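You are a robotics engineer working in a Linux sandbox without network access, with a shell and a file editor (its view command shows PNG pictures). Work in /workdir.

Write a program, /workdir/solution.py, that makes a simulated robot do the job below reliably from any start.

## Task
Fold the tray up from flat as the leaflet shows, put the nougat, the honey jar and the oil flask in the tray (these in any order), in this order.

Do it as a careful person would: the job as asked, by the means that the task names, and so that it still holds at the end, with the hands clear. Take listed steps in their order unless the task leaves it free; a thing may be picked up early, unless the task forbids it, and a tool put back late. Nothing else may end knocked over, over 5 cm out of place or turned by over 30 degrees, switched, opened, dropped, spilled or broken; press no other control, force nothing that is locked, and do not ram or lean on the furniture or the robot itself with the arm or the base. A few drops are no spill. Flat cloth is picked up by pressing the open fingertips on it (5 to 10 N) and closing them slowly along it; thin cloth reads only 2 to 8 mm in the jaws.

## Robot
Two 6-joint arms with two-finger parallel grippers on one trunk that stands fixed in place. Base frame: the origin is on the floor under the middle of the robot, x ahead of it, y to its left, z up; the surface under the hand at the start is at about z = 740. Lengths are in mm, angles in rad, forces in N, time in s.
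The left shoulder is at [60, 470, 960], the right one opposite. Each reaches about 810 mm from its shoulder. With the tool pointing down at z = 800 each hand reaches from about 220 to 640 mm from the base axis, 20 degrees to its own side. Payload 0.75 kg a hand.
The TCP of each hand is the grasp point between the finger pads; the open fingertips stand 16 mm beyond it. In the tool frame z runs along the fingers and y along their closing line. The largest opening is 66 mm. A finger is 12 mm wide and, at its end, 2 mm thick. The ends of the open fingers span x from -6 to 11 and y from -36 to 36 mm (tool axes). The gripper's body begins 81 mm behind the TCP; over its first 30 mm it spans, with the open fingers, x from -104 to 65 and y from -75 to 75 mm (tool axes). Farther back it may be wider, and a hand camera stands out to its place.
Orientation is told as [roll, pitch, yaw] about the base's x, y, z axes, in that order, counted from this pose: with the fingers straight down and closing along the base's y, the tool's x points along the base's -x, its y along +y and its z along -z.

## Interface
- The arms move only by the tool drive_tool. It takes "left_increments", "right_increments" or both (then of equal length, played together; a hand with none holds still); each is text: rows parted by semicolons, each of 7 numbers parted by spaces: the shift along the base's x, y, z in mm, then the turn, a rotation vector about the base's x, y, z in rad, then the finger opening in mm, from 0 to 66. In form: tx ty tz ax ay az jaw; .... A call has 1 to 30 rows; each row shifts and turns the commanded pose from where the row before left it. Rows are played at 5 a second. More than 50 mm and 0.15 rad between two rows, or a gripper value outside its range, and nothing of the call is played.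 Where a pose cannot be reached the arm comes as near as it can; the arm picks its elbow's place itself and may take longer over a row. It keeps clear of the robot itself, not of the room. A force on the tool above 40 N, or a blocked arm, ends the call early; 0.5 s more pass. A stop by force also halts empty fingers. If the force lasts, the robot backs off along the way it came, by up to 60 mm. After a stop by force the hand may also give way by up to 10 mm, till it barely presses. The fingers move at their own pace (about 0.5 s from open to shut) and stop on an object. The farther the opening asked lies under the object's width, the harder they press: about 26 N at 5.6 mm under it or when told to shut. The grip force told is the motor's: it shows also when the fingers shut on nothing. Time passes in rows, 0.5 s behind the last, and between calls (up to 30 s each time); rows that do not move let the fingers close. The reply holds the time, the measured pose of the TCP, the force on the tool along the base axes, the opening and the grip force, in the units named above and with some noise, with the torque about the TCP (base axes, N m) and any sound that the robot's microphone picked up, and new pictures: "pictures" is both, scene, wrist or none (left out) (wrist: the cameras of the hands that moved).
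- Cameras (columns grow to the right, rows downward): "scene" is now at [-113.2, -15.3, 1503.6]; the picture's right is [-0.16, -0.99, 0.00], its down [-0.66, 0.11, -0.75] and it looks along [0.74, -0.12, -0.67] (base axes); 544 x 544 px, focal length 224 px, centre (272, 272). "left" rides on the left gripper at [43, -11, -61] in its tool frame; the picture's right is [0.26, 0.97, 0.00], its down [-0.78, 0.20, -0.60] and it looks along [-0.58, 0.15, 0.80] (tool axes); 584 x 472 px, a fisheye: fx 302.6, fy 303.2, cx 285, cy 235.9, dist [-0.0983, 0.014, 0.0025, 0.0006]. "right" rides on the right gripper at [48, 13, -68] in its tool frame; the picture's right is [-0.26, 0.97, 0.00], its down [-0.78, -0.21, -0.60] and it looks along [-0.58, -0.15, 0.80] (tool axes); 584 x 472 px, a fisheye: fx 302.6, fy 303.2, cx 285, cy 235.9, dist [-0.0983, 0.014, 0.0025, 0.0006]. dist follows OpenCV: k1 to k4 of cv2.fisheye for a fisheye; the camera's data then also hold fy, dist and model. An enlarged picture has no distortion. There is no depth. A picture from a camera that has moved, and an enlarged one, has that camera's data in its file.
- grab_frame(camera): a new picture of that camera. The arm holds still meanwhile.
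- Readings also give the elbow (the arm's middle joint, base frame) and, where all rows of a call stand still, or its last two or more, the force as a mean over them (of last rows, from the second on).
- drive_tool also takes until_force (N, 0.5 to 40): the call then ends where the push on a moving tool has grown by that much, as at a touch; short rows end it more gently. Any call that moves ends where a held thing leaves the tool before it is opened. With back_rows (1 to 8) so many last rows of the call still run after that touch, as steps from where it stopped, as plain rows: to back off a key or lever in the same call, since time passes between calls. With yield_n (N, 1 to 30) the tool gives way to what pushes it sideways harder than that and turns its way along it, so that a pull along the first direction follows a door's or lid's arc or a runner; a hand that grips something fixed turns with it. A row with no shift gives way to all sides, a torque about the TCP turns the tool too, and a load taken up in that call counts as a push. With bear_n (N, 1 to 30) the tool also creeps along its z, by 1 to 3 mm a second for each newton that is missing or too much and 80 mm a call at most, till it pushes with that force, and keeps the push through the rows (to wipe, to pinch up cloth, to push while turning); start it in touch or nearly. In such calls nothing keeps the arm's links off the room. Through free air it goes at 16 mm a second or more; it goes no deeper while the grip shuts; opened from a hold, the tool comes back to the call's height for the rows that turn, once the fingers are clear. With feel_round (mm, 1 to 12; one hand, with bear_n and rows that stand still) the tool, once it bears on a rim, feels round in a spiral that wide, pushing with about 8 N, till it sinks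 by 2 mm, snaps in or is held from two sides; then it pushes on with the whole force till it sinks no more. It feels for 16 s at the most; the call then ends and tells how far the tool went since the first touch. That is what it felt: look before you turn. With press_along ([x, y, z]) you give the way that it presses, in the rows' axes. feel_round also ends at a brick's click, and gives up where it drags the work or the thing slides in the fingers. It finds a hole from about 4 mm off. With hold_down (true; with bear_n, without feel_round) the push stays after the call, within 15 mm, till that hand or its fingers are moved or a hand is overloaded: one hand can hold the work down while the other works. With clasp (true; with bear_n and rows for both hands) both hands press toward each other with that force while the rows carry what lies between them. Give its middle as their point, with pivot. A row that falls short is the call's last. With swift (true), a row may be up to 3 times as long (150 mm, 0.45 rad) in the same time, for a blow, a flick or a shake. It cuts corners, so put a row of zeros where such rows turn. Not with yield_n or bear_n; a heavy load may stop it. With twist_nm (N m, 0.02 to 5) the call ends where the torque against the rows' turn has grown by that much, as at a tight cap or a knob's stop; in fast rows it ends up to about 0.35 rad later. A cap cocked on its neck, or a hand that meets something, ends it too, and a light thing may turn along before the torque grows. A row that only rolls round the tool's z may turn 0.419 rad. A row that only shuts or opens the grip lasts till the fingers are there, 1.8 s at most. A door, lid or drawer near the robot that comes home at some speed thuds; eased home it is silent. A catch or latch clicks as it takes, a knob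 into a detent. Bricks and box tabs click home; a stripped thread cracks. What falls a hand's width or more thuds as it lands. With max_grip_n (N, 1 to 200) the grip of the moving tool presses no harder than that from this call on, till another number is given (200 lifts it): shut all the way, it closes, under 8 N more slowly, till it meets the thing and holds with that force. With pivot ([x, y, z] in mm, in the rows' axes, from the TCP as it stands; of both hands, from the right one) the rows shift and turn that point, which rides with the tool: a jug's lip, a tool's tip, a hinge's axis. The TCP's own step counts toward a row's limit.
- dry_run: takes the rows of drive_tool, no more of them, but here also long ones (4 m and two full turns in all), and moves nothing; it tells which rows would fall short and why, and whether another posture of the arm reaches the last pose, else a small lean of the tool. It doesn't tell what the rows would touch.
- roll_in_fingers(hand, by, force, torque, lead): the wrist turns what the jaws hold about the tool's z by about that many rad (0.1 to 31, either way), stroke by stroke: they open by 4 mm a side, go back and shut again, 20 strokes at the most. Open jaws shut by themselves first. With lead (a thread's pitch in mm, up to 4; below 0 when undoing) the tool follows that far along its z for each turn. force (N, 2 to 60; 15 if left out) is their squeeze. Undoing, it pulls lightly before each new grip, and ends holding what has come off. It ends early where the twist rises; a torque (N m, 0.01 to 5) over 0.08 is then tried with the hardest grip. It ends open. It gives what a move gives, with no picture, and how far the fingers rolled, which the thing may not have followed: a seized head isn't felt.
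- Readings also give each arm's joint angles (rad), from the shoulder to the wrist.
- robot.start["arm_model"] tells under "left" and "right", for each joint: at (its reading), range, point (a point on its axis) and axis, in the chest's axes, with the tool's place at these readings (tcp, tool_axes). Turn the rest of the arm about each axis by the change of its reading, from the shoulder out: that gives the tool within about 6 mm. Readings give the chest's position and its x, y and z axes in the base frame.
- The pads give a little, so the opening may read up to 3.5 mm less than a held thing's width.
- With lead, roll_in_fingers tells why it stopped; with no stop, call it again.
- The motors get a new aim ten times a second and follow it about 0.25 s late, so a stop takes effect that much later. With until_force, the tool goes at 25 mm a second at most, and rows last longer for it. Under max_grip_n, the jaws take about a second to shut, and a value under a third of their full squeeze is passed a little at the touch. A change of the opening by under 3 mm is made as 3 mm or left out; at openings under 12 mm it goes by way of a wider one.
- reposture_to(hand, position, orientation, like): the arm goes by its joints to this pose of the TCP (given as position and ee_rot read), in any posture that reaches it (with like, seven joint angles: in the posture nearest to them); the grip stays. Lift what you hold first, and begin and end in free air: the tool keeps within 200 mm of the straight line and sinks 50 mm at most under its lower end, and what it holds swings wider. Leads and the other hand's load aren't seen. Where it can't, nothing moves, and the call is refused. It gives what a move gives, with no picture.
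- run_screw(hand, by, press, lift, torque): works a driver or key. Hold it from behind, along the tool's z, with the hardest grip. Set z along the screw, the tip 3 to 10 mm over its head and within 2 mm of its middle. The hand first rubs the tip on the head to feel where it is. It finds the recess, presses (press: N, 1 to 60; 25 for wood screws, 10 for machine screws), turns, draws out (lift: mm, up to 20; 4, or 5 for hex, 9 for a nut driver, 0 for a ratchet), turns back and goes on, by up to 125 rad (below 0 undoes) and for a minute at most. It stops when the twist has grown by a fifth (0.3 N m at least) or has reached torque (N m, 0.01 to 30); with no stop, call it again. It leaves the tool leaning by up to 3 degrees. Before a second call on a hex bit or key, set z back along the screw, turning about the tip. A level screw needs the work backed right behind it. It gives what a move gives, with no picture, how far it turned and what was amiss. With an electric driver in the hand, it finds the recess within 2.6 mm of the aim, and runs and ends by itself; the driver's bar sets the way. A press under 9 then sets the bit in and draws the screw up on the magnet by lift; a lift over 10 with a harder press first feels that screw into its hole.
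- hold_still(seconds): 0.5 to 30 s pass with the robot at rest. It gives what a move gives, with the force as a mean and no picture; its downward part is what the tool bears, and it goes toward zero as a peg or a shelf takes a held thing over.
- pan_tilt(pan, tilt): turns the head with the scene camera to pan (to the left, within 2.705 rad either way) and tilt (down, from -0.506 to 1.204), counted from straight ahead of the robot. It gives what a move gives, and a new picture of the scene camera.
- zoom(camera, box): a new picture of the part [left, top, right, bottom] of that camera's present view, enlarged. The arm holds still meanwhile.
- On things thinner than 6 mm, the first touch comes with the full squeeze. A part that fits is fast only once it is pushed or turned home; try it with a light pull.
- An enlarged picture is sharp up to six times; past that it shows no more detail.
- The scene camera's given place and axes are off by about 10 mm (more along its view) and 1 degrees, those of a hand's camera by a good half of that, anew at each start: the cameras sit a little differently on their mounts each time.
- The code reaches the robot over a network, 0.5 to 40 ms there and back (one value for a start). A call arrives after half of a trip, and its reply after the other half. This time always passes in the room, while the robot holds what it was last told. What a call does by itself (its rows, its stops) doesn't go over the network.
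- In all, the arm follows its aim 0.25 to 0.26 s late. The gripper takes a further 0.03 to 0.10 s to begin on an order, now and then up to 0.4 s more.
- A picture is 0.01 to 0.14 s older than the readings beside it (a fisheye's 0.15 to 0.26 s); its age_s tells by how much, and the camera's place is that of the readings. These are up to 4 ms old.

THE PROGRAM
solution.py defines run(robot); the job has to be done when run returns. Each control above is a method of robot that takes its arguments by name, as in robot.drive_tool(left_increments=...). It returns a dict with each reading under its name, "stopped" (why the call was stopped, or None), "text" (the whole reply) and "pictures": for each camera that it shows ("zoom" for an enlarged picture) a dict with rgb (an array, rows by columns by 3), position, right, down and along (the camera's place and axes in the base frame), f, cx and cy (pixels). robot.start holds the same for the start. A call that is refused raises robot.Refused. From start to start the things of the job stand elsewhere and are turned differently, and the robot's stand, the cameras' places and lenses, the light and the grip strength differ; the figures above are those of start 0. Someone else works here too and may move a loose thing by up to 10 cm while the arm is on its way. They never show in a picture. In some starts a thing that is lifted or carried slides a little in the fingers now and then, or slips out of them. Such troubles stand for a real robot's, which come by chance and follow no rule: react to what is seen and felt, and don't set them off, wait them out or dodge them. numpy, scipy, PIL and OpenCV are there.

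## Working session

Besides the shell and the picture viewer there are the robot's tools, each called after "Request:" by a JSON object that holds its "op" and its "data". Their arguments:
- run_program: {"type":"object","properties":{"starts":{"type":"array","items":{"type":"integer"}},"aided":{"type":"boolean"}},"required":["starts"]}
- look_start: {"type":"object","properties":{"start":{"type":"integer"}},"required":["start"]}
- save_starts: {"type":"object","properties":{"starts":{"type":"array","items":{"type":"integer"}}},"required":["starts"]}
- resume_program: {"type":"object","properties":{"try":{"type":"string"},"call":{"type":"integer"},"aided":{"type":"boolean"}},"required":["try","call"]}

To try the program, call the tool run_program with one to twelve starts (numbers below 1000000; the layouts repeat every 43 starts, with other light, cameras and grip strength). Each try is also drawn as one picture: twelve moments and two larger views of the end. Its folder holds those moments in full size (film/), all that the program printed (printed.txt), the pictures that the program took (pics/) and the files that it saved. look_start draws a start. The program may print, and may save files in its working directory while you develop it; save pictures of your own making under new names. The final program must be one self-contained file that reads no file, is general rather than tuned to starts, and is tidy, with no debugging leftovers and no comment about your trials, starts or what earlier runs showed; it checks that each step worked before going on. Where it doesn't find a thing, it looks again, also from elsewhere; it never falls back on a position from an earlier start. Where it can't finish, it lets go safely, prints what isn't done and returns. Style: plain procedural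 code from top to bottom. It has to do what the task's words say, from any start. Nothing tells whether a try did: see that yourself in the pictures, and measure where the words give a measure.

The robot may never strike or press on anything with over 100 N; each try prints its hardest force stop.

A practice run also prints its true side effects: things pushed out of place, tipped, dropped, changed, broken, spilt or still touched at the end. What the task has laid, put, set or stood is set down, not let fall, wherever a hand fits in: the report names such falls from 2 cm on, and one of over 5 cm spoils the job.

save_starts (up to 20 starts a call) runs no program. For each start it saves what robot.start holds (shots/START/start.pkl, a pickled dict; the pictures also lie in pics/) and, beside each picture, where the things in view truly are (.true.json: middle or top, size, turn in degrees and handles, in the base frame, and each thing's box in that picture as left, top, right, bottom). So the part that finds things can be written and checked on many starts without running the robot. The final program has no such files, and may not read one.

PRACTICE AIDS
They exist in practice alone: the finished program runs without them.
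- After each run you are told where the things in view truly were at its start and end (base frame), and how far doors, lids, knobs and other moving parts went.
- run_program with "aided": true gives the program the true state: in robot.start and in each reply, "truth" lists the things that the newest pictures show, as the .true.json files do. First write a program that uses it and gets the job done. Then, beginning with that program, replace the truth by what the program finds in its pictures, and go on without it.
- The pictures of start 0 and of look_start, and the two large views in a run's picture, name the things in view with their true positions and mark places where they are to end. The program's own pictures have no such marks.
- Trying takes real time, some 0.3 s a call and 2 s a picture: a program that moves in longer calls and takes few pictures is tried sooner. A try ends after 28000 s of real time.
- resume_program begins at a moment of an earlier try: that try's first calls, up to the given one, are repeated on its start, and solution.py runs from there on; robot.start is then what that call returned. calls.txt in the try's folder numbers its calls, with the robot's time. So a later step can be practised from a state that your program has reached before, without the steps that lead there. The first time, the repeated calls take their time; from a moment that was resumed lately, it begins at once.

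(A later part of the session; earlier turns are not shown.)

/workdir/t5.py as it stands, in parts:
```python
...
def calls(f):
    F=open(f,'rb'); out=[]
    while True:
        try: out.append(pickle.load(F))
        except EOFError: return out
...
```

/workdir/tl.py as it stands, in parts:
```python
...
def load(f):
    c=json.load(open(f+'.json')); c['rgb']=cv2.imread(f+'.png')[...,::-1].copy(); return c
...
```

```bash
cd /workdir && cat src/f_walls.py src/g_ends.py; cat dev.py exp.py
```

```text
# ---------------------------------------------------------------- the blank and its long walls

BENCH = np.array([388.0, 0.0, np.pi / 2])
CORNERS = {LEFT: CORNER, RIGHT: CORNER}
FIRM = 25
TILT_NUDGES = (0, -0.6, 0.6, -1.2, 1.2, 0)
TIPS = {LEFT: TIP, RIGHT: TIP}


def stand_back(*hands):
    travel_both({hand: [goal([200 * SIDE[hand], 0, 200], leaning([SIDE[hand], 0], 15, -40 * SIDE[hand]))]
                 for hand in hands}, TIPS)


def learn_mounts():
    for hand in HANDS:
        side = SIDE[hand]
        for along in (120, 90, 60):
            travel(hand, [goal([along * side, 0, 130], leaning([side, 0], 10, -60 * side), OPEN)])
            picture = photograph(hand)
            if learn_mount(picture):
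                learn_from(picture)
                break


def calibrate():
    """Look at the flat blank from several postures, which shows each arm's joint offsets."""
    for u, v, z, lean, yaw in ((220, -60, 120, 0, 90), (200, 0, 150, 0, 60), (200, 0, 60, 30, 0),
                               (110, 0, 100, 25, 0), (90, 60, 110, 22, 90), (90, -60, 110, 22, 90)):
        travel_both({hand: [goal([u * side, v, z], leaning([side, 0], lean, -yaw * side), OPEN)]
                     for hand, side in SIDE.items()}, TIPS)
        for hand in HANDS:
            look(hand)


def slide_blank():
    """Draw the flat blank under two fingertips to where both arms reach all its sides."""
    across = 0 if abs(S.x[TRAY][0] - BENCH[0]) < 65 else 93 * np.sign(S.x[TRAY][0] - BENCH[0])
    square = spin([0, 0, BENCH[2] - S.x[TRAY][2]])
    for height in (70, 12):
        travel_both({hand: [goal([145 * side, across, height], square @ leaning([side, 0], 15, -50 * side), 0)]
                     for hand, side in SIDE.items()}, CORNERS)
    press(CORNERS, 14)
    for _ in range(4):
        start = S.x[TRAY].copy()
        shift, turn = np.r_[(BENCH - start)[:2], 0], BENCH[2] - start[2]
        if np.linalg.norm(shift) < 8 and abs(turn) < 0.035:
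            break
        shares, ways = np.linspace(0, 1, int(max(np.linalg.norm(shift), abs(turn) * 170) / 8) + 3), {}
        for hand in HANDS:
            settle(hand)
            arm = aimed(hand, CORNER, TABLE)[0] - [*start[:2], 0]
            track = [[*start[:2], 0] + shift * share + spin([0, 0, turn * share]) @ arm for share in shares]
            ways[hand] = [goal(b, force=4.5 * unit(b - a) + [0, 0, -9]) for a, b in zip(track, track[1:])]
            ways[hand].append(goal(force=[0, 0, -9]))
        before = [where(hand, CORNER, TABLE)[0][:2] for hand in HANDS]
        drive(ways, CORNERS, 20, TABLE)
        after = [where(hand, CORNER, TABLE)[0][:2] for hand in HANDS]
        turn = np.arctan2(*(after[0] - after[1])[::-1]) - np.arctan2(*(before[0] - before[1])[::-1])
        middle = np.mean(after, 0) + spin([0, 0, turn])[:2, :2] @ (start[:2] - np.mean(before, 0))
        assume(TRAY, [*middle, start[2] + turn], [6, 6, 0.04])
        for hand in HANDS:
            look(hand)
    for hand in HANDS:
        rise(hand, 70)
    tray_may_have_moved()


def astride(hand, out, tilt=0, lean=22):
    """Tool axes that close along an outward direction of the tray, with their top tilted that way."""
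    square = leaning([SIDE[hand], 0], lean, -90 * SIDE[hand]) if out[1] else leaning([1, 0], 0)
    return spin(np.cross([0, 0, 1], out) * np.radians(tilt)) @ square


def hold_down(hand, u, v, axes, newtons=FIRM):
    travel(hand, [goal([u, v, max(75, aimed(hand)[0][2])], axes, 0), goal([u, v, 14])], CORNER)
    press({hand: CORNER}, newtons)


def grip_force(hand):
    return S.reply[hand + "_gripper_force"]


def inner_tip(hand, out):
    return fingertip(astride(hand, out), -out, width(hand))


def nip(hand, out, edge, tilt):
    """Bear on the card with the inner fingertip and, with that one at rest, close the outer one on the card's edge."""
    inner = inner_tip(hand, out)
    press({hand: inner}, FIRM)
    settle(hand)
    at = aimed(hand, inner)[0]
    gap = edge - out @ at - 1
    work(hand, [goal(at - out * (width(hand) - gap) / 2, jaw=gap - 1, rows=3), goal()], inner, max_grip_n=13)
    bear({hand: inner})
    work(hand, [goal(axes=astride(hand, out, 1), jaw=gap - 4.5, rows=3)], inner_tip(hand, out))
    bear({hand: inner_tip(hand, out)})
    work(hand, [goal(jaw=gap - 8, rows=3), goal(axes=astride(hand, out, tilt), rows=3)], inner_tip(hand, out))
    bear({hand: inner_tip(hand, out)})
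    return grip_force(hand) > 3


def rock(tilts, out, by):
    """Tilt the nipping hands inward about their inner fingertips, which bends the card up; tells if it stayed nipped."""
    for tilt in range(4, by + 1, 4):
        for hand in tilts:
            settle(hand)
            feel(hand)
        drive({hand: [goal(axes=astride(hand, out, first - tilt), jaw=46, force=[0, 0, -FIRM] - 2 * out, rows=2)]
               for hand, first in tilts.items()}, {hand: inner_tip(hand, out) for hand in tilts}, 6)
    wait(4)
    return min(grip_force(hand) for hand in tilts) > 3


def ease_off(*hands):
    """Stop pressing before the jaws open, or they would drag the card along."""
    for hand in hands:
        settle(hand)
    drive({hand: [goal(force=[0, 0, -2], rows=2)] for hand in hands}, TIPS, 6)
    for hand in hands:
        if felt(hand)[2] > 12:
            travel(hand, [goal(aimed(hand)[0] + [0, 0, (felt(hand)[2] - 5) / 3], rows=2)])
    drive({hand: [goal(jaw=width(hand) + 4, force=NO_FORCE, rows=2)] for hand in hands}, TIPS, 6)


def let_go(*hands):
    ease_off(*hands)
    travel_both({hand: [goal(aimed(hand)[0] + [0, 0, 3], jaw=width(hand) + 25, rows=3)] for hand in hands}, TIPS)
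    for hand in hands:
        rise(hand, 100)
    tray_may_have_moved(4)


def lean_on(hand, newtons):
    """Bear down on what the jaws hold."""
    settle(hand)
    S.order[hand].force, S.order[hand].trim = np.array([0.0, 0, -newtons]), np.array([0.0, 0, newtons])
    bear({hand: TIP})


def loosen_wall(side):
    """Bend a long wall up from flat, far enough for it to stay clear of the table.

    Each hand stands astride the wall, nips it between its edge and the base, and rocks it up. A nip on the flat edge
    lasts for a few degrees only, so the hands take turns until both have a finger well below the edge.
    """
    out, edge = np.array([0.0, side, 0]), HALF_WIDTH + WALL_HEIGHT
    axes = {LEFT: astride(LEFT, out, 3), RIGHT: astride(RIGHT, out, 2)}
    inner = {hand: fingertip(axes[hand], -out) for hand in HANDS}
    at = {hand: np.array([75 * SIDE[hand], 57 * side, 0]) for hand in HANDS}
    travel_both({hand: [goal(at[hand] + [0, 0, 90], axes[hand], OPEN), goal(at[hand] + [0, 0, 35])]
                 for hand in HANDS}, inner)
    for hand in HANDS:
        look(hand)
    for hand in HANDS:
        arrive(hand, at[hand] + [0, 0, 9], axes[hand], inner[hand], 2)
    if not (nip(LEFT, out, edge, -4) and nip(RIGHT, out, edge, 1)):
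        return False
    ease_off(LEFT)
    work(RIGHT, [goal(axes=astride(RIGHT, out, -3), rows=2)], inner_tip(RIGHT, out))
    travel(LEFT, [goal(at[LEFT] + [0, 0, 8], jaw=OPEN, rows=2), goal(axes=astride(LEFT, out, 1.5))], inner[LEFT])
    if not nip(LEFT, out, edge, 1):
        return False
    held = rock({LEFT: 1, RIGHT: -3}, out, 24)
    let_go(LEFT, RIGHT)
    assume([crease(WALL[side])], 17, 5)
    state('loose')
    return held


def behind_edge(angle, radius, depth=10):
    """Where a fingertip holds a flap at this angle, with depth of it below the edge: outward and up from the crease."""
    turn, slope = np.radians(angle), np.radians(max(angle, 85))
    edge = radius * np.array([np.cos(turn), np.sin(turn)]) + 1.5 * np.array([np.sin(turn), 1 - np.cos(turn)])
    return edge - depth * np.array([np.cos(slope), np.sin(slope)])


def raise_wall(side, top):
    """Hook a loosened long wall with the right hand's outer finger and bend it far past upright, so that it stays."""
    out = np.array([0.0, side, 0])
    axes = astride(RIGHT, out, lean=28)
    outer = fingertip(axes, out, 52)

    def on_arc(angle, newtons, clear=0):
        reach, up = behind_edge(angle, WALL_HEIGHT, 10 if clear == 0 else 13)
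        slope = np.radians(max(angle, 70))
        return goal(np.array([-30, side * (HALF_WIDTH + reach + clear), max(up, 5)]),
                    force=newtons * np.array([0, -side * np.sin(slope), np.cos(slope)]))

    travel(RIGHT, [goal([-75, 126 * side, 75], axes, 52)], outer)
    look(RIGHT)
    hold_down(LEFT, 20, -20 * side, astride(LEFT, out, lean=30))
    look(RIGHT)
    first = S.x[crease(WALL[side])]
    start = on_arc(first, 0, 8).at
    travel(RIGHT, [goal([*start[:2], 75]), goal(start + [0, 0, 8])], outer)
    arrive(RIGHT, start, axes, outer, 2)
    work(RIGHT, [on_arc(first, 3), on_arc(first + 3, 5)], outer)
    for angle in [a for a in (35, 50, 70, 90, 110, 122, 128, 134, 138, *range(140, 156, 2)) if first + 8 < a <= top] + [top]:
        drive({RIGHT: [on_arc(angle, 6)], LEFT: [goal(force=[0, 4 * side, -FIRM])]}, {RIGHT: outer, LEFT: CORNER}, 6)
        if np.linalg.norm(felt(RIGHT)) > 30 or S.reply["stopped"]:
            break
        insist(RIGHT)
        feel(LEFT)
    wait(6); state('top',RIGHT,outer)
    drive({RIGHT: [on_arc(back, 0) for back in np.linspace(angle, 65, 9)], LEFT: [goal(force=[0, 0, -FIRM])]},
          {RIGHT: outer, LEFT: CORNER}, 12)
    rise(RIGHT, 90)
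    rise(LEFT, 90)
    assume([crease(WALL[side])], 0.58 * angle, 8)
    tray_may_have_moved()
    state('back',RIGHT,outer)


# ---------------------------------------------------------------- the ears and the ends

ACROSS = np.array([0.0, 1.0, 0.0])
LEAD = np.array([-2.65, 0.0, 16.0])


def hold_base(hand, u, lean):
    """Hold the tray by its base, from above its walls."""
    axes = leaning([SIDE[hand], 0], lean)
    travel(hand, [goal([u, 0, 100], axes, 0)], CORNER)
    hold_down(hand, u, 0, axes)


def view_end(hand):
    travel(hand, [goal([205 * SIDE[hand], 0, 125], astride(hand, ACROSS, lean=15), OPEN)])
    tray_may_have_moved()
    for index in WALL.values():
        S.cov[crease(index), crease(index)] += 4 ** 2
    return photograph(hand)


def crack_ear(hand, side):
    """Draw an ear in with the outer fingertip, low down, where the pull does not tip the wall over."""
    end, axes = SIDE[hand], astride(hand, side * ACROSS, 12, 25)

    def stop(u, outer, gap, height=22):
        return goal(np.array([u * end, side * (outer - gap / 2), height + (gap - 40) / 10]), axes, gap - 1)

    travel(hand, [stop(160, 112, 60, 90), stop(155, 102, 60, 45)], LEAD)
    arrive(hand, stop(152, 92, 60).at, axes, LEAD, 3)
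    work(hand, [stop(152, 62, 52), stop(149, 44, 44), stop(138, 29, 36), stop(122, 25, 30), stop(112, 25, 30)], LEAD)
    wait(2); state(f'cracked',hand,LEAD)
    travel(hand, [stop(140, 25, 30), stop(180, 25, 30, 30)], LEAD, 10)


def iron_ear(hand, side):
    """Sweep an ear round with the inner finger, while the outer one backs the wall, till it springs back to square."""
    end, axes = SIDE[hand], astride(hand, side * ACROSS, lean=25)

    def stop(u, inner, gap):
        return goal(np.array([u * end, side * (inner + gap / 2), 32]), axes, gap - 1)

    back, last = [stop(85, 38, 36), stop(98, 36, 44), stop(125, 37, 52)], stop(78, 41, 27)
    travel(hand, [stop(180, 44, 52)], LEAD, 12)
    work(hand, [stop(150, 42, 52)] + back[::-1] + [last], LEAD, max_grip_n=20)
    for _ in range(2):
        insist(hand)
        work(hand, [last], LEAD)
    wait(5); state(f'ironed g{grip_force(hand)}',hand,LEAD)
    travel(hand, back, LEAD, 8)
    rise(hand, 100)


def fold_ears(hand):
    """Fold both ears at this hand's end of the tray, while the other hand holds the base."""
    stand_back(hand)
    hold_base(OTHER[hand], -10 * SIDE[hand], 25)
    learn_from(view_end(hand))
    for side in WALL:
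        index = EAR[SIDE[hand], side]
        for _ in range(3):
            if S.x[crease(index)] < 35:
                crack_ear(hand, side)
            iron_ear(hand, side)
            assume([crease(index)], 86, 5)
            picture = view_end(hand)
            learn_from(picture)
            if recognise(picture, index, [86, 0, 15, 30, 45], 5)[0] > 65:
                break
        else:
            raise Trouble("an ear does not fold in")
        state('ear')
    rise(OTHER[hand], 100)


def on_flap(end, outer, curl, radius=38):
    """A point behind an end's inner wall, with the outer wall at one angle and the two creases above it curled."""
    angles = np.zeros(12)
    angles[END[end]:END[end] + 3] = outer, curl / 2, curl / 2
    return folded(panel_frames(angles), [END[end] + 2], np.array([[(178.1 + radius) * end, 0, 0]]))[0]


def loosen_flap(hand, tilt):
    """Nip an end's flat flap by its edge and bend the inner wall up a little, so that a fingertip gets under it."""
    end = SIDE[hand]
    out = np.array([end, 0.0, 0])
    axes = astride(hand, out, tilt)
    inner = fingertip(axes, -out)
    travel(hand, [goal([166.5 * end, 5, 100], axes, OPEN), goal([166.5 * end, 5, 40])], inner)
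    look(hand)
    arrive(hand, [166.5 * end, 5, 9], axes, inner, 2)
    held = nip(hand, out, 229, -4) and rock({hand: -4}, out, 20)
    let_go(hand)
    assume(crease(END[end]) + np.arange(3), [0.5, 1, 6], [1, 2, 3])
    state('loose')
    return held


def lift_flap(hand):
    """Work a slanting fingertip under an end's loosened flap and curl it up, so that it stays standing."""
    end, axes = SIDE[hand], leaning([SIDE[hand], 0], 45)
    tip = TIP + [0, np.sign(axes[0, 1]) * end * 18, 0]
    travel(hand, [goal([240 * end, 0, 110], axes, 35), goal([240 * end, 0, 35])], tip)
    look(hand)
    arrive(hand, [237 * end, 0, 6], axes, tip, 2)
    work(hand, [goal([232 * end, 0, 2.5], rows=2), goal([216 * end, 0, 2.5], force=[-2 * end, 0, 0], rows=4)], tip)
    work(hand, [goal([213 * end, 0, 12], force=[-3 * end, 0, 1], rows=3), goal([209 * end, 0, 25], rows=3)], tip)
    work(hand, [goal(on_flap(end, outer, 22, 36), force=NO_FORCE) for outer in np.linspace(13, 88, 16)], tip)
    wait(4)
    travel(hand, [goal(on_flap(end, 88 * s, 22 * s, 36 + 30 * (1 - s))) for s in np.linspace(1, 0.35, 8)], tip, 12)
    travel(hand, [goal([240 * end, 0, 130])], tip)


def hold_wall(hand):
    """Pinch the far wall upright and hold the tray down by it; its end then backs the end wall."""
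    other = OTHER[hand]
    axes, at = astride(hand, -ACROSS, -2, 25), np.array([40 * SIDE[hand], -HALF_WIDTH, 28])
    travel(hand, [goal(at + [25 * SIDE[hand], 0, 70], axes, OPEN)])
    hold_base(other, 45 * SIDE[other], 20)
    look(hand)
    arrive(hand, at, axes, TIP, 2)
    work(hand, [goal(jaw=30, rows=3), goal(jaw=0, rows=3), goal(rows=4)], max_grip_n=25)
    assume([crease(WALL[-1])], 90, 2)
    lean_on(hand, 22)
    rise(other, 100)
    state('held',hand)


def roll_end(hand):
    """Push the standing flap over with the inner finger, back it with the outer one, and pinch the two walls home."""
    end = SIDE[hand]
    out = np.array([end, 0.0, 0])
    axes = astride(hand, out, 20)
    way = np.sign(axes[:, 1] @ out)
    inner = TIP - way * np.array([0, 28.5, 0])
    if S.x[crease(END[end] + 1)] + S.x[crease(END[end] + 2)] < 50:
        travel(hand, [goal([225 * end, 0, 130], axes, 54), goal([205 * end, 0, 75])], inner)
        for outer, curl in ((70, 15), (90, 22), (91, 45), (91, 68)):
            arrive(hand, on_flap(end, outer, curl), axes, inner, 2)
    else:
        travel(hand, [goal([140 * end, 0, 130], astride(hand, out, 45), 54), goal([135 * end, 0, 76])], inner)
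        travel(hand, [goal([86 * end, 0, 76])], inner, 8)
    arrive(hand, on_flap(end, 91, 90), axes, inner, 2)
    for curl, lean in ((105, 16), (120, 12), (135, 7), (150, 2), (158, -2)):
        at, axes = on_flap(end, 90, curl), astride(hand, out, lean)
        gap = (120.5 + 3 * (curl < 110) - end * at[0]) / np.cos(np.radians(lean))
        work(hand, [goal(at + way * axes[:, 1] * gap / 2, axes, gap - 1, rows=3), goal()], max_grip_n=200)
    state(f'roll {curl}',hand,TIP,(110*end,0,50),40)
    work(hand, [goal(jaw=0, rows=5)])
    for tilt in (5, 14, 4, 12, 2, 14, 0, 16, 4):
        outer = TIP + way * np.array([0, width(hand) / 2 + 0.5, 0])
        work(hand, [goal([120.5 * end, 0, 18], astride(hand, out, tilt), rows=4), goal()], outer)
        state(f'tilt {tilt} g{grip_force(hand):.0f}',hand,outer,(110*end,0,50),40)
        if width(hand) < 10.5:
            break


def catch_tabs(hand):
    """Rock the pinch inward, which draws the inner wall down till its tabs catch in their slots."""
    end, clicks = SIDE[hand], S.clicks
    out = np.array([end, 0.0, 0])
    for stroke in range(3):
        if stroke:
            ease_off(hand)
            settle(hand, free=True)
            arrive(hand, np.r_[where(hand)[0][:2], 14], astride(hand, out, 5), TIP, 2)
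            work(hand, [goal(jaw=0, rows=8)])
        lean_on(hand, FIRM)
        for tilt in (0, -4, -8):
            feel(hand)
            work(hand, [goal(axes=astride(hand, out, tilt), rows=3), goal()])
        state(f'rocked g{grip_force(hand):.0f}',hand,TIP,(110*end,0,50),40)
        if S.clicks > clicks:
            break
    let_go(hand)


def seat_tabs(hand):
    """Press the wall top down, which drives the tabs into their slots."""
    at, axes = np.array([112 * SIDE[hand], 0, 65]), astride(hand, ACROSS, lean=5)
    travel(hand, [goal(at + [0, 0, 35], axes, 60)])
    look(hand)
    arrive(hand, at, axes, TIP, 1.2)
    press({hand: TIP}, 28, 57)
    wait(1)
    state('seated',hand,TIP,(110*SIDE[hand],0,50),40)
    rise(hand, 100)


FLAT, STANDING, CURLED, CLOSED = (0.5, 1, 6), (48, 2, 9), (52, 43, 62), (90, 78, 101)


def end_shape(hand, expected):
    """Which of its four shapes an end is seen to have."""
    first = END[SIDE[hand]]
    assume(crease(first) + np.arange(3), expected, 5)
    travel(hand, [goal([175 * SIDE[hand], 60, 150], leaning([SIDE[hand], 0], 8), OPEN)])
    tray_may_have_moved()
    picture = photograph(hand)
    learn_from(picture)
    shapes = [expected, FLAT, STANDING, CURLED, CLOSED]
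    seen = recognise(picture, first, shapes, 5)
    state(f'shape {seen.round()} :')
    return min(shapes, key=lambda shape: np.linalg.norm(seen - shape))


def close_end(hand):
    """Raise an end wall, roll it over the ears and lock its tabs, while the other hand holds the tray."""
    stand_back(hand)
    hold_wall(OTHER[hand])
    shape, clicks = FLAT, S.clicks
    for nudge in TILT_NUDGES * 2:
        if shape == FLAT:
            if loosen_flap(hand, 2.7 + nudge):
                lift_flap(hand)
                shape = end_shape(hand, STANDING)
        elif shape != CLOSED:
            clicks = S.clicks
            roll_end(hand)
            catch_tabs(hand)
            shape = end_shape(hand, CLOSED)
        else:
            seat_tabs(hand)
            shape = end_shape(hand, CLOSED)
            if shape == CLOSED and S.clicks >= clicks + 2:
                break
    let_go(OTHER[hand])
    if shape != CLOSED:
        raise Trouble("an end wall does not close")
    assume(crease(END[SIDE[hand]]) + np.arange(3), [89.5, 85, 94], 0.5)
    assume([crease(EAR[SIDE[hand], side]) for side in WALL], 89.5, 0.5)
    assume([crease(index) for index in WALL.values()], 89, 1)


import pickle,base64,inspect
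np.set_printoptions(precision=1,suppress=True,linewidth=200)
AN=['N','F','LN','LF','RN','RF','Lo','Lt','Li','Ro','Rt','Ri']
L,R=LEFT,RIGHT
def DEBUG(*a): open('log.txt','a').write(str(S.robot.n)+' '+' '.join(map(str,a))+'\n')
class Counter:
    def __init__(s,r): s._r=r; s.n=0; s.start=r.start; s.Refused=r.Refused
    def __getattr__(s,k):
        f=getattr(s._r,k)
        def g(**a):
            out=f(**a); s.n+=1
            pickle.dump((s.n,k,a,{x:y for x,y in out.items() if x not in('pictures','truth')}),open('calls.pkl','ab'))
            if out.get('truth'): note(out['truth'])
            for line in out['text'].split('\n'):
                if any(w in line.lower() for w in('click','sound','thud','crack','short','heard')): print('  #',s.n,line[:150])
            if out.get('stopped'): print('  #',s.n,out['stopped'][11:85])
            return out
        return g
D=SimpleNamespace(ang=np.zeros(12),tray=None,things={})
def note(truth):
    T={t['name']:t for t in truth}; D.things.update(T)
    if 'tray' in T:
        t=T['tray']; yaw=np.radians(t['yaw']); yaw+=np.pi*(np.sin(yaw)<0); D.tray=np.array([*t['centre'][:2],yaw]); D.tilt=(t['tilt'],t['centre'][2])
    if D.tray is None: return
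    for n,t in T.items():
        if 'now' not in t or not n.startswith('tray'): continue
        p=spin([0,0,D.tray[2]]).T@(np.array(t['pivot'])-[*D.tray[:2],740]); e=1 if p[0]>0 else -1; s=1 if p[1]>0 else -1
        D.ang[EAR[e,s] if 'ear' in n else END[e] if 'outer' in n else END[e]+1 if 'top' in n else END[e]+2 if 'inner' in n else WALL[s]]=t['now']
def begin(robot):
    S.robot=Counter(robot); S.reply=robot.start
    if 'SAVED' in globals():
        d=pickle.loads(base64.b64decode(SAVED)); S.robot.n=d.pop('n'); vars(D).update(d.pop('D')); S.carrying=False; vars(S).update(d); [vars(o).setdefault('trim',np.zeros(3)) for o in S.order.values()]; return
    S.clicks=0; start_arms(); start_estimate(); D.scene={k:v for k,v in robot.start['pictures']['scene'].items() if k!='rgb'}
    if robot.start.get('truth'): note(robot.start['truth'])
def save(name):
    wait(); d={k:v for k,v in vars(S).items() if k not in('robot','reply')}; d['n']=S.robot.n; d['D']=vars(D)
    pickle.dump(d,open(name+'.pkl','wb')); print('CHECKPOINT',name,S.robot.n)
def close(P=(0,0,30),s=75):
    o,T=tray_frame(); u,v=project(D.scene,o+T@np.array(P,float),*stated_camera(D.scene)); S.robot.zoom(camera='scene',box=[int(u-s),int(v-s),int(u+s),int(v+s)])
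def angles(a): return ' '.join(f"{n}={x:.0f}" for n,x in zip(AN,a) if abs(x)>1.5)
def changed():
    old=getattr(D,'shown',np.zeros(12)); k=abs(D.ang-old)>.8; D.shown=np.where(k,D.ang,old)
    return ' '.join(f"{n}={x:.0f}" for n,x,c in zip(AN,D.ang,k) if c)
def state(tag,h=None,pt=TIP,P=(0,0,30),s=75):
    close(P,s); o,T=tray_frame()
    x='' if h is None else f"tip {np.round(where(h,pt)[0]).astype(int)} F {np.round(T.T@S.reply[h+'_wrist_force']).astype(int)} w {width(h)}"
    print(tag,f"#{S.robot.n} t{S.reply['t']:.0f}",x,changed(),D.tray is not None and f"| tray {D.tray[0]:.0f} {D.tray[1]:.0f} {np.degrees(D.tray[2]):.0f} {D.tilt if D.tilt[0] else ''}")
def true_angles(doubt=1): assume(ANGLES,D.ang,doubt)
_drive=drive
def drive(ways,points,step,frame=None,**options):
    want={h:joint_path(h,g,points[h],step,frame) for h,g in ways.items()}
    ok=_drive(ways,points,step,frame,**options); f=lambda a,d=1:' '.join(f'{x:.{d}f}' for x in a); T=(frame or tray_frame())[1]
    fr=[x for x in inspect.stack() if x.function not in('drive','work','travel','travel_both','arrive','press','bear')][0]
    for h,path in want.items():
        q,jaw,F=path[-1]; P,A=pose_at(h,q,points[h],frame); p,a=where(h,points[h],frame); lim=S.arm[h].limits
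        bad=[k for k in range(6) if any(x[0][k]<lim[k,0] or x[0][k]>lim[k,1] for x in path)]
        if bad: print('  LIMIT',S.robot.n,fr.function,h,bad)
        open('log.txt','a').write(f"{S.robot.n} {fr.function} {h[0]} n{len(path)} aim {f(P,0)} err {f(p-P)} rot {f(np.degrees(spin_of(a@A.T)))} F {f(T.T@F,0)} {f(T.T@S.order[h].trim,0) if F.any() else ''}| {f(T.T@S.reply[h+'_wrist_force'],0)} jaw {jaw:.0f} {width(h)} {S.reply[h+'_gripper_force']:.0f} {'' if ok else 'STOP'}\n")
    return ok
def handzoom(h,pt,s=50):
    m=S.mount[h]; c=dict(f=302.6,fy=303.2,cx=285,cy=235.9,model='fisheye',dist=[-0.0983,0.014,0.0025,0.0006])
    u,v=project(c,pt,m[0]+S.x[MOUNT[h]][:3],m[1]); S.robot.zoom(camera=h,box=[int(u-s),int(v-s),int(u+s),int(v+s)])
def run(robot):
    begin(robot)
    raise_wall(1,156)
    for h in HANDS: fold_ears(h)
    save('ears')
    for h in HANDS: close_end(h)
    save('folded')
```

View /workdir/start0/pics/000_scene.png

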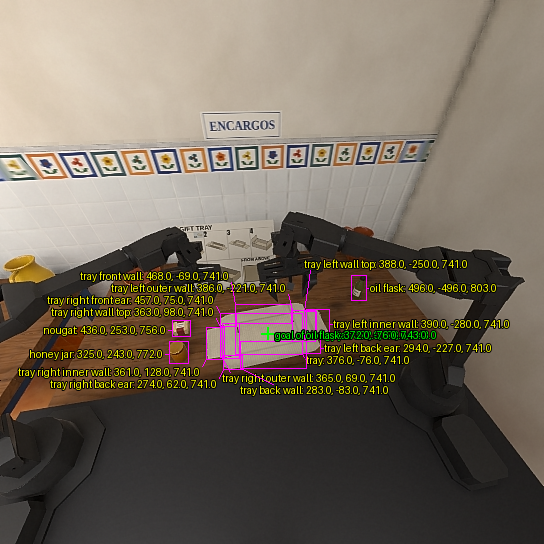

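```bash
cd /workdir && ls runs/059*/ runs/059*/* | head -60; cat runs/059*/printed.txt | cut -c1-190; cat lg.sh mont.py tl.py
```

```text
runs/059_start14/calls.pkl
runs/059_start14/calls.txt
runs/059_start14/ears.pkl
runs/059_start14/film.png
runs/059_start14/folded.pkl
runs/059_start14/log.txt
runs/059_start14/printed.txt
runs/059_start14/solution.py

runs/059_start14/:
calls.pkl
calls.txt
ears.pkl
film
film.png
folded.pkl
log.txt
pics
printed.txt
solution.py

runs/059_start14/film:
00_235s.png
01_261s.png
02_293s.png
03_325s.png
04_363s.png
05_404s.png
06_450s.png
07_504s.png
08_561s.png
09_624s.png
10_696s.png
11_738s.png

runs/059_start14/pics:
252_right.json
252_right.png
258_right.json
258_right.png
280_zoom.json
280_zoom.png
284_zoom.json
284_zoom.png
294_left.json
294_left.png
301_zoom.json
301_zoom.png
309_zoom.json
309_zoom.png
314_left.json
314_left.png
315_zoom.json
315_zoom.png
323_zoom.json
323_zoom.png
331_zoom.json
331_zoom.png
336_left.json
336_left.png
top #242 t268 tip [-24  31  28] F [13  1 31] w 52.4 N=142 F=75 LN=-18 RN=-18 | tray 386 0 91 
back #246 t274 tip [-24  89  85] F [ 0  0 -5] w 52.3 N=85 LN=-6 RN=-6 | tray 386 1 92 
cracked #261 t300 tip [111  11  18] F [4 2 2] w 29.0 LN=97 | tray 387 2 91 
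ironed g1.2 #268 t315 tip [78 54 31] F [4 4 2] w 24.6 N=90 LN=149 | tray 387 2 91 
ear #274 t322  N=81 LN=88 | tray 387 2 91 
cracked #281 t332 tip [113 -14  21] F [3 4 2] w 28.6 LF=94 | tray 387 2 91 
ironed g1.0 #288 t348 tip [ 82 -60  32] F [-1 -6 -4] w 26.1 F=84 LF=146 | tray 387 2 92 
ear #294 t354  F=75 LF=86 | tray 387 2 92 
cracked #308 t380 tip [-111    6   18] F [-4  3  3] w 28.3 N=82 RN=97 | tray 387 0 91 
ironed g1.3 #315 t395 tip [-77  55  32] F [-3  2  1] w 24.4 N=89 RN=150 | tray 387 0 91 
ear #321 t401  N=82 RN=88 | tray 387 0 91 
cracked #326 t410 tip [-115   -9   18] F [-4  5  1] w 29.1 F=73 RN=92 RF=91 | tray 387 0 91 
ironed g0.6 #333 t427 tip [-82 -58  31] F [ 0  0 -3] w 26.1 F=86 RN=88 RF=146 | tray 387 0 91 
ear #339 t433  F=75 RF=84 | tray 387 0 91 
CHECKPOINT ears 341
held #359 t459 tip [-39 -66  28] F [ 2 -2 20] w 2.0 F=91 | tray 386 2 92 
loose #381 t486  Li=8 | tray 386 2 92 
shape [48.  1.  8.] : #397 t517  LF=88 Lo=48 Lt=1 Li=10 | tray 385 1 92 
  # 412 row 3 (left hand): the held thing left the tool; the commanded pose is now
roll 158 #416 t538 tip [108   0  22] F [4 5 3] w 22.8 N=86 LN=90 LF=90 Lo=90 Lt=99 Li=59 | tray 386 0 92 
tilt 5 g26 #419 t542 tip [122  -1  20] F [-3 -3  4] w 8.8 N=85 Lt=71 Li=109 | tray 388 -2 92 
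  # 425 heard: click, click
rocked g27 #428 t549 tip [114  -1  19] F [ 5  3 25] w 9.4 N=87 Lt=82 Li=98 | tray 387 -1 92 
shape [ 89.  78. 101.] : #436 t556  Li=97 | tray 387 -1 92 
seated #450 t571 tip [114   2  56] F [-3 -3 29] w 60.2 Lt=86 Li=94 | tray 386 0 92 
shape [ 89.  78. 101.] : #455 t578   | tray 385 1 92 
held #481 t611 tip [ 42 -67  26] F [-4 -3 22] w 2.0  | tray 394 14 92 
loose #505 t639  Ri=6 | tray 393 14 92 
shape [47.  2.  9.] : #520 t669  RF=88 Ro=48 Rt=1 Ri=9 | tray 393 15 92 
roll 158 #541 t692 tip [-107   -2   25] F [-3  2  2] w 23.4 RN=90 RF=90 Ro=90 Rt=99 Ri=56 | tray 393 16 92 
tilt 5 g27 #544 t695 tip [-122   -2   24] F [-2  0 10] w 8.8 Rt=70 Ri=110 | tray 394 17 92 
  # 550 heard: click, click
rocked g27 #553 t702 tip [-113   -2   23] F [-3  2 26] w 9.5 Rt=82 Ri=99 | tray 394 17 92 
shape [ 94.  78. 101.] : #561 t710  N=89 Ri=98 | tray 394 17 92 
seated #576 t725 tip [-111   23   21] F [ 8 -4 16] w 58.9  | tray 393 17 92 
shape [ 90.  78. 101.] : #581 t732   | tray 393 17 92 
CHECKPOINT folded 586
f=$(find runs/$1* -name log.txt|head -1); awk -v a=$2 -v b=$3 '$1>=a && $1<=b' $f
import sys,cv2,numpy as np
def mont(files,out,cols=2,scale=1.0,labels=None):
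    ims=[cv2.imread(f) if isinstance(f,str) else f for f in files]
    ims=[cv2.resize(i,None,fx=scale,fy=scale,interpolation=cv2.INTER_AREA if scale<1 else cv2.INTER_CUBIC) for i in ims]
    h=max(i.shape[0] for i in ims); w=max(i.shape[1] for i in ims)
    rows=(len(ims)+cols-1)//cols
    M=np.zeros((rows*h,cols*w,3),np.uint8)
    for k,i in enumerate(ims):
        r,c=divmod(k,cols); M[r*h:r*h+i.shape[0],c*w:c*w+i.shape[1]]=i
        lab=labels[k] if labels else (files[k].split('/')[-1][:-4] if isinstance(files[k],str) else '')
        cv2.putText(M,lab,(c*w+3,r*h+14),0,0.45,(0,255,255),1)
    cv2.imwrite(out,M)
if __name__=='__main__':
    mont(sys.argv[4:],sys.argv[1],int(sys.argv[2]),float(sys.argv[3]))
import glob,json,pickle,sys,time
exec(''.join(open(f).read() for f in sorted(glob.glob('src/[a-y]_*.py'))))
np.set_printoptions(precision=2,suppress=True,linewidth=200)
def load(f):
    c=json.load(open(f+'.json')); c['rgb']=cv2.imread(f+'.png')[...,::-1].copy(); return c
def things(s):
    T={}
    for c in ['scene','left','right']:
        for t in json.load(open(f'shots/{s}/pics/000_{c}.true.json'))['things']: T[t['name']]=t
    return T
def boot(s):
    S.reply=pickle.load(open(f'shots/{s}/start.pkl','rb')); S.arm={h:arm_model(h) for h in HANDS}; start_estimate()
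```

```bash
cd /workdir && sh lg.sh 059 342 362; echo; sh lg.sh 059 420 482 | cut -c1-170; echo; sh lg.sh 059 553 590
```

```text
342 stand_back l n9 aim 200 0 200 err -5.8 -2.2 10.6 rot 0.8 1.6 -0.7 F 0 0 0 | -5 -6 0 jaw 0 0.0 14 
343 hold_wall r n7 aim -65 -66 98 err -2.8 4.6 -1.0 rot 0.2 0.2 -0.2 F 0 0 0 | -4 5 0 jaw 66 65.5 0 
344 hold_base l n8 aim 45 -0 100 err 5.0 4.0 -0.7 rot 0.2 -1.3 -0.3 F 0 0 0 | 5 4 1 jaw 0 0.0 14 
345 hold_down l n5 aim 45 0 14 err 0.3 0.5 0.1 rot -0.2 -0.1 0.4 F 0 0 0 | -1 -1 2 jaw 0 0.0 14 
346 hold_down l n5 aim 45 0 2 err -1.7 -1.8 0.6 rot -0.6 0.6 0.2 F 0 0 -8 0 0 0| 2 1 11 jaw 0 0.0 14 
347 hold_down l n1 aim 44 -1 3 err 0.1 -0.1 -0.0 rot -0.1 0.2 0.0 F 0 0 -25 0 0 10| -0 -1 22 jaw 0 0.0 13 
348 hold_down l n1 aim 44 -1 3 err 0.1 -0.1 0.0 rot -0.2 0.3 0.0 F 0 0 -25 0 0 8| -0 0 24 jaw 0 0.0 14 
351 hold_wall r n7 aim -40 -66 28 err 0.7 -2.0 -0.1 rot -0.3 0.0 -0.1 F 0 0 0 | -5 6 2 jaw 66 65.5 0 
352 hold_wall r n1 aim -40 -66 28 err 1.1 -1.2 0.0 rot -0.0 -0.1 0.1 F 0 0 0 | 1 -2 -2 jaw 66 65.5 0 
353 hold_wall r n10 aim -39 -68 28 err -0.5 0.8 0.5 rot 0.6 -0.2 -0.3 F 0 0 0 | -2 0 0 jaw 0 2.0 27 
354 lean_on r n1 aim -39 -67 29 err 0.1 0.1 -0.1 rot 0.1 0.0 -0.4 F 0 0 -22 0 0 15| -2 -0 6 jaw 0 2.0 27 
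355 lean_on r n1 aim -39 -67 29 err 0.1 0.3 -0.2 rot 0.1 0.0 -0.4 F 0 0 -22 0 0 8| -0 -0 11 jaw 0 2.0 27 
356 lean_on r n1 aim -39 -67 29 err 0.2 0.4 -0.3 rot 0.1 -0.1 -0.1 F 0 0 -22 0 0 1| 1 -2 18 jaw 0 2.0 27 
357 lean_on r n1 aim -39 -67 29 err 0.2 0.8 -0.3 rot 0.0 0.0 -0.0 F 0 0 -22 0 0 -2| 2 -2 20 jaw 0 2.0 27 
358 rise l n7 aim 44 -7 100 err 0.5 1.2 -7.3 rot 0.2 -0.5 -0.1 F 0 0 0 | -0 -1 -4 jaw 0 0.0 14 
360 loosen_flap l n10 aim 167 5 40 err 0.9 1.7 7.9 rot -0.4 0.7 -0.3 F 0 0 0 | -0 -1 2 jaw 66 66.0 0 

420 lean_on l n1 aim 112 -1 21 err -0.1 0.0 0.1 rot -0.1 0.3 0.1 F 0 0 -25 0 0 18| -4 -4 5 jaw 0 8.8 26 
421 lean_on l n1 aim 112 -1 21 err 0.0 0.1 0.1 rot -0.2 0.4 0.3 F 0 0 -25 0 0 11| -7 -7 11 jaw 0 9.0 26 
422 lean_on l n1 aim 112 -1 21 err 0.3 0.3 0.1 rot -0.1 0.3 0.2 F 0 0 -25 -1 -1 4| -4 -3 15 jaw 0 8.8 26 
423 lean_on l n1 aim 112 -1 21 err 0.4 0.3 0.0 rot -0.1 0.4 0.2 F 0 0 -25 -1 -1 -3| -6 -5 22 jaw 0 9.0 26 
424 lean_on l n1 aim 112 -1 21 err 0.7 0.3 0.1 rot -0.1 0.4 0.2 F 0 0 -25 -2 -2 -6| -6 -5 23 jaw 0 9.0 27 
425 catch_tabs l n4 aim 112 -1 21 err 1.0 0.2 -1.0 rot 0.0 0.6 0.4 F 0 0 -25 -3 -3 -7| 4 4 29 jaw 0 8.5 25 
426 catch_tabs l n4 aim 112 -1 21 err 1.2 0.2 -1.5 rot 0.3 0.2 0.4 F 0 0 -25 -3 -3 -4| 7 5 28 jaw 0 8.7 26 
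427 catch_tabs l n4 aim 112 -1 21 err 1.5 0.2 -1.9 rot 0.1 0.7 0.3 F 0 0 -25 -2 -2 -2| 5 3 25 jaw 0 9.4 27 
429 ease_off l n2 aim 114 -1 19 err -0.0 0.0 0.0 rot 0.1 0.0 0.2 F 0 0 -2 -0 -0 -0| 0 0 10 jaw 0 9.4 27 
430 ease_off l n2 aim 114 -1 19 err -0.2 -0.2 -0.5 rot -0.0 0.1 -0.1 F 0 0 0 | 1 1 0 jaw 13 13.3 0 
431 let_go l n3 aim 114 -1 22 err 0.3 0.9 -3.0 rot 0.1 -0.3 -0.3 F 0 0 0 | -0 0 -3 jaw 38 38.4 0 
432 rise l n6 aim 114 -0 100 err -0.9 0.3 -4.0 rot 0.2 0.0 -0.4 F 0 0 0 | 0 -0 -4 jaw 38 38.4 0 
433 end_shape l n5 aim 175 60 150 err -1.0 -2.4 9.0 rot -0.1 0.4 0.1 F 0 0 0 | -5 -5 -0 jaw 66 66.0 0 
435 recognise 6 [     0. -17724. -12134.  -5458.   -250.]
437 seat_tabs l n18 aim 112 0 100 err 0.9 -0.5 3.3 rot 2.7 0.3 -0.0 F 0 0 0 | 5 6 -0 jaw 60 60.1 0 
440 seat_tabs l n4 aim 112 0 65 err -1.4 -1.7 -2.8 rot 0.1 -0.1 -0.3 F 0 0 0 | -0 0 2 jaw 60 60.1 0 
441 seat_tabs l n1 aim 112 0 65 err 0.7 0.9 -6.3 rot 0.2 -0.6 0.2 F 0 0 0 | -6 -5 -2 jaw 60 60.1 0 
442 seat_tabs l n1 aim 112 0 65 err 1.4 1.7 -3.4 rot 0.4 -0.6 0.2 F 0 0 0 | -6 -5 -3 jaw 60 60.1 0 
443 seat_tabs l n1 aim 112 0 65 err 0.5 0.3 0.2 rot 0.1 0.1 -0.5 F 0 0 0 | -6 -6 -3 jaw 60 60.1 0 
444 seat_tabs l n4 aim 112 0 56 err 1.1 1.6 0.5 rot 0.1 0.2 -0.1 F 0 0 -8 0 0 0| 0 -0 10 jaw 60 59.9 0 
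445 seat_tabs l n1 aim 114 2 57 err 0.3 0.3 -0.2 rot -0.1 0.1 -0.1 F 0 0 -28 0 0 13| -7 -6 15 jaw 60 60.2 0 
446 seat_tabs l n1 aim 114 2 57 err 0.4 0.2 -0.3 rot -0.1 0.1 -0.1 F 0 0 -28 -1 -1 6| -6 -5 21 jaw 60 60.2 1 
447 seat_tabs l n1 aim 114 2 57 err 0.5 0.3 -0.3 rot -0.2 0.2 -0.0 F 0 0 -28 -2 -1 0| -4 -5 21 jaw 60 60.2 0 
448 seat_tabs l n1 aim 114 2 57 err 0.5 0.3 -0.4 rot -0.2 0.2 -0.0 F 0 0 -28 -2 -1 -6| -4 -3 28 jaw 60 60.2 0 
451 rise l n5 aim 114 2 100 err 0.6 1.3 1.5 rot 0.3 -0.1 0.3 F 0 0 0 | -0 -1 -3 jaw 60 60.1 0 
452 end_shape l n18 aim 175 60 150 err -2.1 -1.9 4.9 rot -0.3 -2.1 0.3 F 0 0 0 | -5 -5 -1 jaw 66 66.0 0 
454 recognise 6 [     0. -18316. -13619.  -6119.   -250.]
456 ease_off r n2 aim -39 -67 29 err 8.8 -7.2 11.5 rot -0.9 -1.8 -0.5 F 0 0 -2 0 0 -0| -2 2 -2 jaw 0 2.0 27 
457 ease_off r n2 aim -39 -67 29 err 10.1 -8.2 13.3 rot -1.1 -2.0 -0.5 F 0 0 0 | -1 2 -4 jaw 6 5.9 0 
458 let_go r n3 aim -39 -67 32 err 13.2 -12.5 23.6 rot -1.8 -2.4 -0.9 F 0 0 0 | 0 1 -4 jaw 31 30.8 0 
459 rise r n5 aim -26 -79 100 err 5.7 -4.2 10.9 rot -0.4 -0.9 0.3 F 0 0 0 | 3 -4 -4 jaw 31 30.8 0 
460 stand_back r n11 aim -200 0 200 err 2.6 -5.1 13.8 rot -1.7 1.3 -0.3 F 0 0 0 | 5 -6 -1 jaw 31 30.8 0 
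461 hold_wall l n18 aim 65 -67 98 err 2.2 2.5 -5.5 rot 1.8 -0.1 -0.3 F 0 0 0 | 5 6 0 jaw 66 66.0 0 
462 hold_base r n8 aim -45 0 100 err -3.4 3.8 2.2 rot -0.4 1.4 -0.0 F 0 0 0 | -5 5 0 jaw 0 0.0 21 
463 hold_down r n5 aim -45 0 14 err -1.0 0.2 -1.1 rot -0.0 -0.3 -0.3 F 0 0 0 | 1 -1 2 jaw 0 0.0 21 
464 hold_down r n4 aim -46 0 2 err -0.0 -0.4 0.6 rot -0.0 -0.1 -0.0 F 0 0 -8 0 0 0| -2 1 13 jaw 0 0.0 21 
465 hold_down r n1 aim -46 -0 3 err 0.1 0.1 -0.1 rot -0.1 -0.1 0.0 F 0 0 -25 0 0 10| 1 -2 20 jaw 0 0.0 21 
466 hold_down r n1 aim -46 -0 3 err 0.1 0.1 -0.2 rot -0.0 -0.2 -0.1 F 0 0 -25 0 0 7| 3 -4 22 jaw 0 0.0 22 
467 hold_down r n1 aim -46 -0 3 err 0.2 -0.0 -0.3 rot -0.0 -0.3 -0.1 F 0 0 -25 0 0 4| 6 -5 26 jaw 0 0.0 21 
470 hold_wall l n6 aim 40 -66 28 err 2.1 2.0 -3.8 rot 0.8 -0.2 0.1 F 0 0 0 | 6 6 2 jaw 66 66.0 0 
471 hold_wall l n1 aim 40 -66 28 err -1.4 -1.6 0.2 rot -0.2 0.2 -0.4 F 0 0 0 | 3 3 -0 jaw 66 66.0 0 
472 hold_wall l n1 aim 40 -66 28 err -2.1 -2.6 -0.0 rot -0.4 0.3 0.1 F 0 0 0 | -5 -7 -2 jaw 66 66.0 0 
473 hold_wall l n1 aim 40 -66 28 err -0.5 -1.0 -1.2 rot -0.1 -0.1 0.1 F 0 0 0 | -6 -6 -3 jaw 66 66.0 0 
474 hold_wall l n10 aim 40 -68 27 err 2.3 0.6 -0.4 rot 0.5 -0.4 0.5 F 0 0 0 | -5 -5 -0 jaw 0 2.0 27 
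475 lean_on l n1 aim 42 -67 26 err -0.0 0.0 0.0 rot 0.0 0.2 0.3 F 0 0 -22 -1 -0 15| -8 -8 1 jaw 0 2.0 27 
476 lean_on l n1 aim 42 -67 26 err -0.0 0.1 0.0 rot -0.1 0.2 0.3 F 0 0 -22 -2 -2 8| -10 -9 6 jaw 0 2.0 27 
477 lean_on l n1 aim 42 -67 26 err 0.0 0.1 -0.0 rot -0.4 0.4 0.5 F 0 0 -22 -5 -5 1| -8 -7 9 jaw 0 2.0 27 
478 lean_on l n1 aim 42 -67 26 err 0.1 0.1 -0.0 rot -0.4 0.4 0.5 F 0 0 -22 -7 -6 -6| -6 -5 14 jaw 0 2.0 28 
479 lean_on l n1 aim 42 -67 26 err 0.0 -0.1 -0.1 rot -0.5 0.4 0.6 F 0 0 -22 -7 -7 -13| -5 -5 25 jaw 0 2.0 27 
480 rise r n7 aim -47 4 100 err -2.3 2.2 -9.0 rot 0.7 0.6 -0.1 F 0 0 0 | 0 1 -3 jaw 0 0.0 21 
482 loosen_flap r n9 aim -167 5 40 err 2.8 0.5 11.2 rot -0.3 -0.8 0.2 F 0 0 0 | 0 -0 2 jaw 66 66.0 0 

554 ease_off r n2 aim -113 -2 23 err -0.0 -0.0 0.2 rot -0.1 -0.3 0.0 F 0 0 -2 0 -0 -0| 3 -1 9 jaw 0 9.4 27 
555 ease_off r n2 aim -113 -2 23 err -1.0 1.8 -2.4 rot 0.2 0.1 0.4 F 0 0 0 | -3 3 2 jaw 13 13.7 1 
556 let_go r n3 aim -113 -2 26 err -1.2 1.9 -3.1 rot 0.4 0.4 0.7 F 0 0 0 | -2 2 -3 jaw 39 38.6 0 
557 rise r n6 aim -114 0 100 err 1.3 -1.0 -3.6 rot 0.2 0.2 0.6 F 0 0 0 | 0 0 -3 jaw 39 38.6 0 
558 end_shape r n5 aim -175 60 150 err 3.3 -5.2 9.5 rot -0.8 -0.9 -0.3 F 0 0 0 | 4 -5 0 jaw 66 65.7 0 
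560 recognise 9 [     0. -14779.  -7821.  -2020.   -250.]
562 seat_tabs r n18 aim -112 0 100 err -2.5 3.2 1.9 rot 2.5 -0.3 -0.2 F 0 0 0 | -6 6 1 jaw 60 59.5 0 
565 seat_tabs r n4 aim -112 0 65 err 1.4 -1.5 4.6 rot -0.0 0.1 0.5 F 0 0 0 | 1 -1 3 jaw 60 59.5 0 
566 seat_tabs r n1 aim -112 0 65 err -0.3 0.5 -2.7 rot -0.1 -0.1 -0.1 F 0 0 0 | 2 -2 1 jaw 60 59.5 0 
567 seat_tabs r n1 aim -112 0 65 err -1.0 1.5 -1.6 rot 0.2 0.2 -0.0 F 0 0 0 | -3 3 -2 jaw 60 59.5 0 
568 seat_tabs r n1 aim -112 0 65 err 0.9 -0.5 1.2 rot -0.0 -0.1 0.1 F 0 0 0 | -4 3 -1 jaw 60 59.5 0 
569 seat_tabs r n4 aim -111 -1 56 err -4.3 3.8 -9.1 rot 0.8 0.9 -0.1 F 0 0 -8 0 0 0| 0 -1 2 jaw 60 59.5 0 
570 seat_tabs r n1 aim -115 3 47 err 0.2 4.6 -8.3 rot 0.4 0.4 0.2 F 0 0 -28 0 0 13| 8 -6 10 jaw 60 59.3 0 
571 seat_tabs r n1 aim -115 3 47 err 1.2 8.0 -12.6 rot 0.9 0.5 0.3 F 0 0 -28 1 -1 6| 6 -3 11 jaw 60 59.1 0 
572 seat_tabs r n1 aim -115 3 47 err 2.6 15.2 -21.2 rot 1.5 1.0 0.6 F 0 0 -28 1 -1 -1| 10 -5 9 jaw 60 59.3 0 
573 seat_tabs r n1 aim -115 3 47 err 3.5 18.2 -24.2 rot 1.7 1.3 0.7 F 0 0 -28 4 -2 -8| 14 -6 11 jaw 60 59.4 0 
574 seat_tabs r n1 aim -115 3 47 err 3.8 19.3 -25.7 rot 2.0 1.3 0.8 F 0 0 -28 8 -4 -15| 7 -4 17 jaw 60 59.0 0 
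577 rise r n6 aim -111 23 100 err -0.4 -0.8 -4.2 rot 0.1 0.2 0.2 F 0 0 0 | 0 -1 -3 jaw 60 59.5 0 
578 end_shape r n18 aim -175 60 150 err 1.7 -2.2 5.0 rot -0.5 2.4 -0.1 F 0 0 0 | 5 -4 -1 jaw 66 65.7 0 
580 recognise 9 [     0. -15567. -11121.  -3551.   -250.]
582 ease_off l n2 aim 17 -66 25 err 0.0 0.2 -0.0 rot 0.0 -0.0 0.1 F 0 0 -2 -1 -1 -1| -6 -7 8 jaw 0 2.0 27 
583 ease_off l n2 aim 17 -66 25 err 3.1 4.4 -3.1 rot 0.6 -0.7 -0.4 F 0 0 0 | 3 2 1 jaw 6 5.9 0 
584 let_go l n3 aim 17 -66 28 err 3.7 4.7 -5.8 rot 0.8 -0.9 -0.0 F 0 0 0 | -6 -6 -4 jaw 31 30.9 0 
585 rise l n6 aim 20 -61 100 err 0.5 0.5 -1.5 rot 0.3 -0.3 0.1 F 0 0 0 | -1 -1 -4 jaw 31 30.9 0 
```

```bash
cd /workdir && cat > tmp/calls.py <<'E'
import pickle,sys,glob
f=open(glob.glob(f'runs/{sys.argv[1]}*/calls.pkl')[0],'rb'); a,b=int(sys.argv[2]),int(sys.argv[3]); h=sys.argv[4]
while True:
    try: n,k,args,out=pickle.load(f)
    except EOFError: break
    if a<=n<=b: print(n,k,[x[:5] for x in args],out.get(h+'_position'),out.get(h+'_wrist_force'),out.get(h+'_width'),out.get('stopped') or '')
E
python3 tmp/calls.py 059 408 416 right;  python3 tmp/calls.py 059 454 457 right
```

```text
408 drive_tool ['left_'] [449.6, -37.5, 782.4] [0.6, 0.5, 20.7] 2.0 
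409 drive_tool ['left_'] [449.6, -37.5, 782.4] [0.6, 0.2, 20.6] 2.0 
410 drive_tool ['left_', 'max_g'] [449.5, -37.5, 782.4] [1.2, 0.7, 21.3] 2.0 
411 drive_tool ['left_', 'max_g'] [449.6, -37.5, 782.4] [0.6, -0.5, 20.4] 2.0 
412 drive_tool ['left_', 'max_g'] [449.5, -37.6, 782.7] [0.1, -1.9, 1.6] 2.0 stopped in row 3 (left hand): the held thing left the tool; the commanded pose is now the measured one
413 drive_tool ['left_', 'max_g'] [449.5, -37.6, 782.8] [0.5, -0.5, 0.1] 2.0 
414 drive_tool ['left_', 'max_g'] [451.1, -39.0, 782.8] [0.2, -0.3, 0.6] 2.0 
415 drive_tool ['left_', 'max_g'] [450.2, -38.4, 782.7] [-0.3, -0.5, 0.2] 2.0 
416 zoom ['camer', 'box'] None None None 
454 grab_frame ['camer'] None None None 
455 zoom ['camer', 'box'] None None None 
456 drive_tool ['right'] [456.3, -29.2, 794.4] [-1.8, -2.2, -1.8] 2.0 
457 drive_tool ['right'] [457.2, -27.9, 796.3] [-2.1, -1.3, -3.9] 5.9 
```

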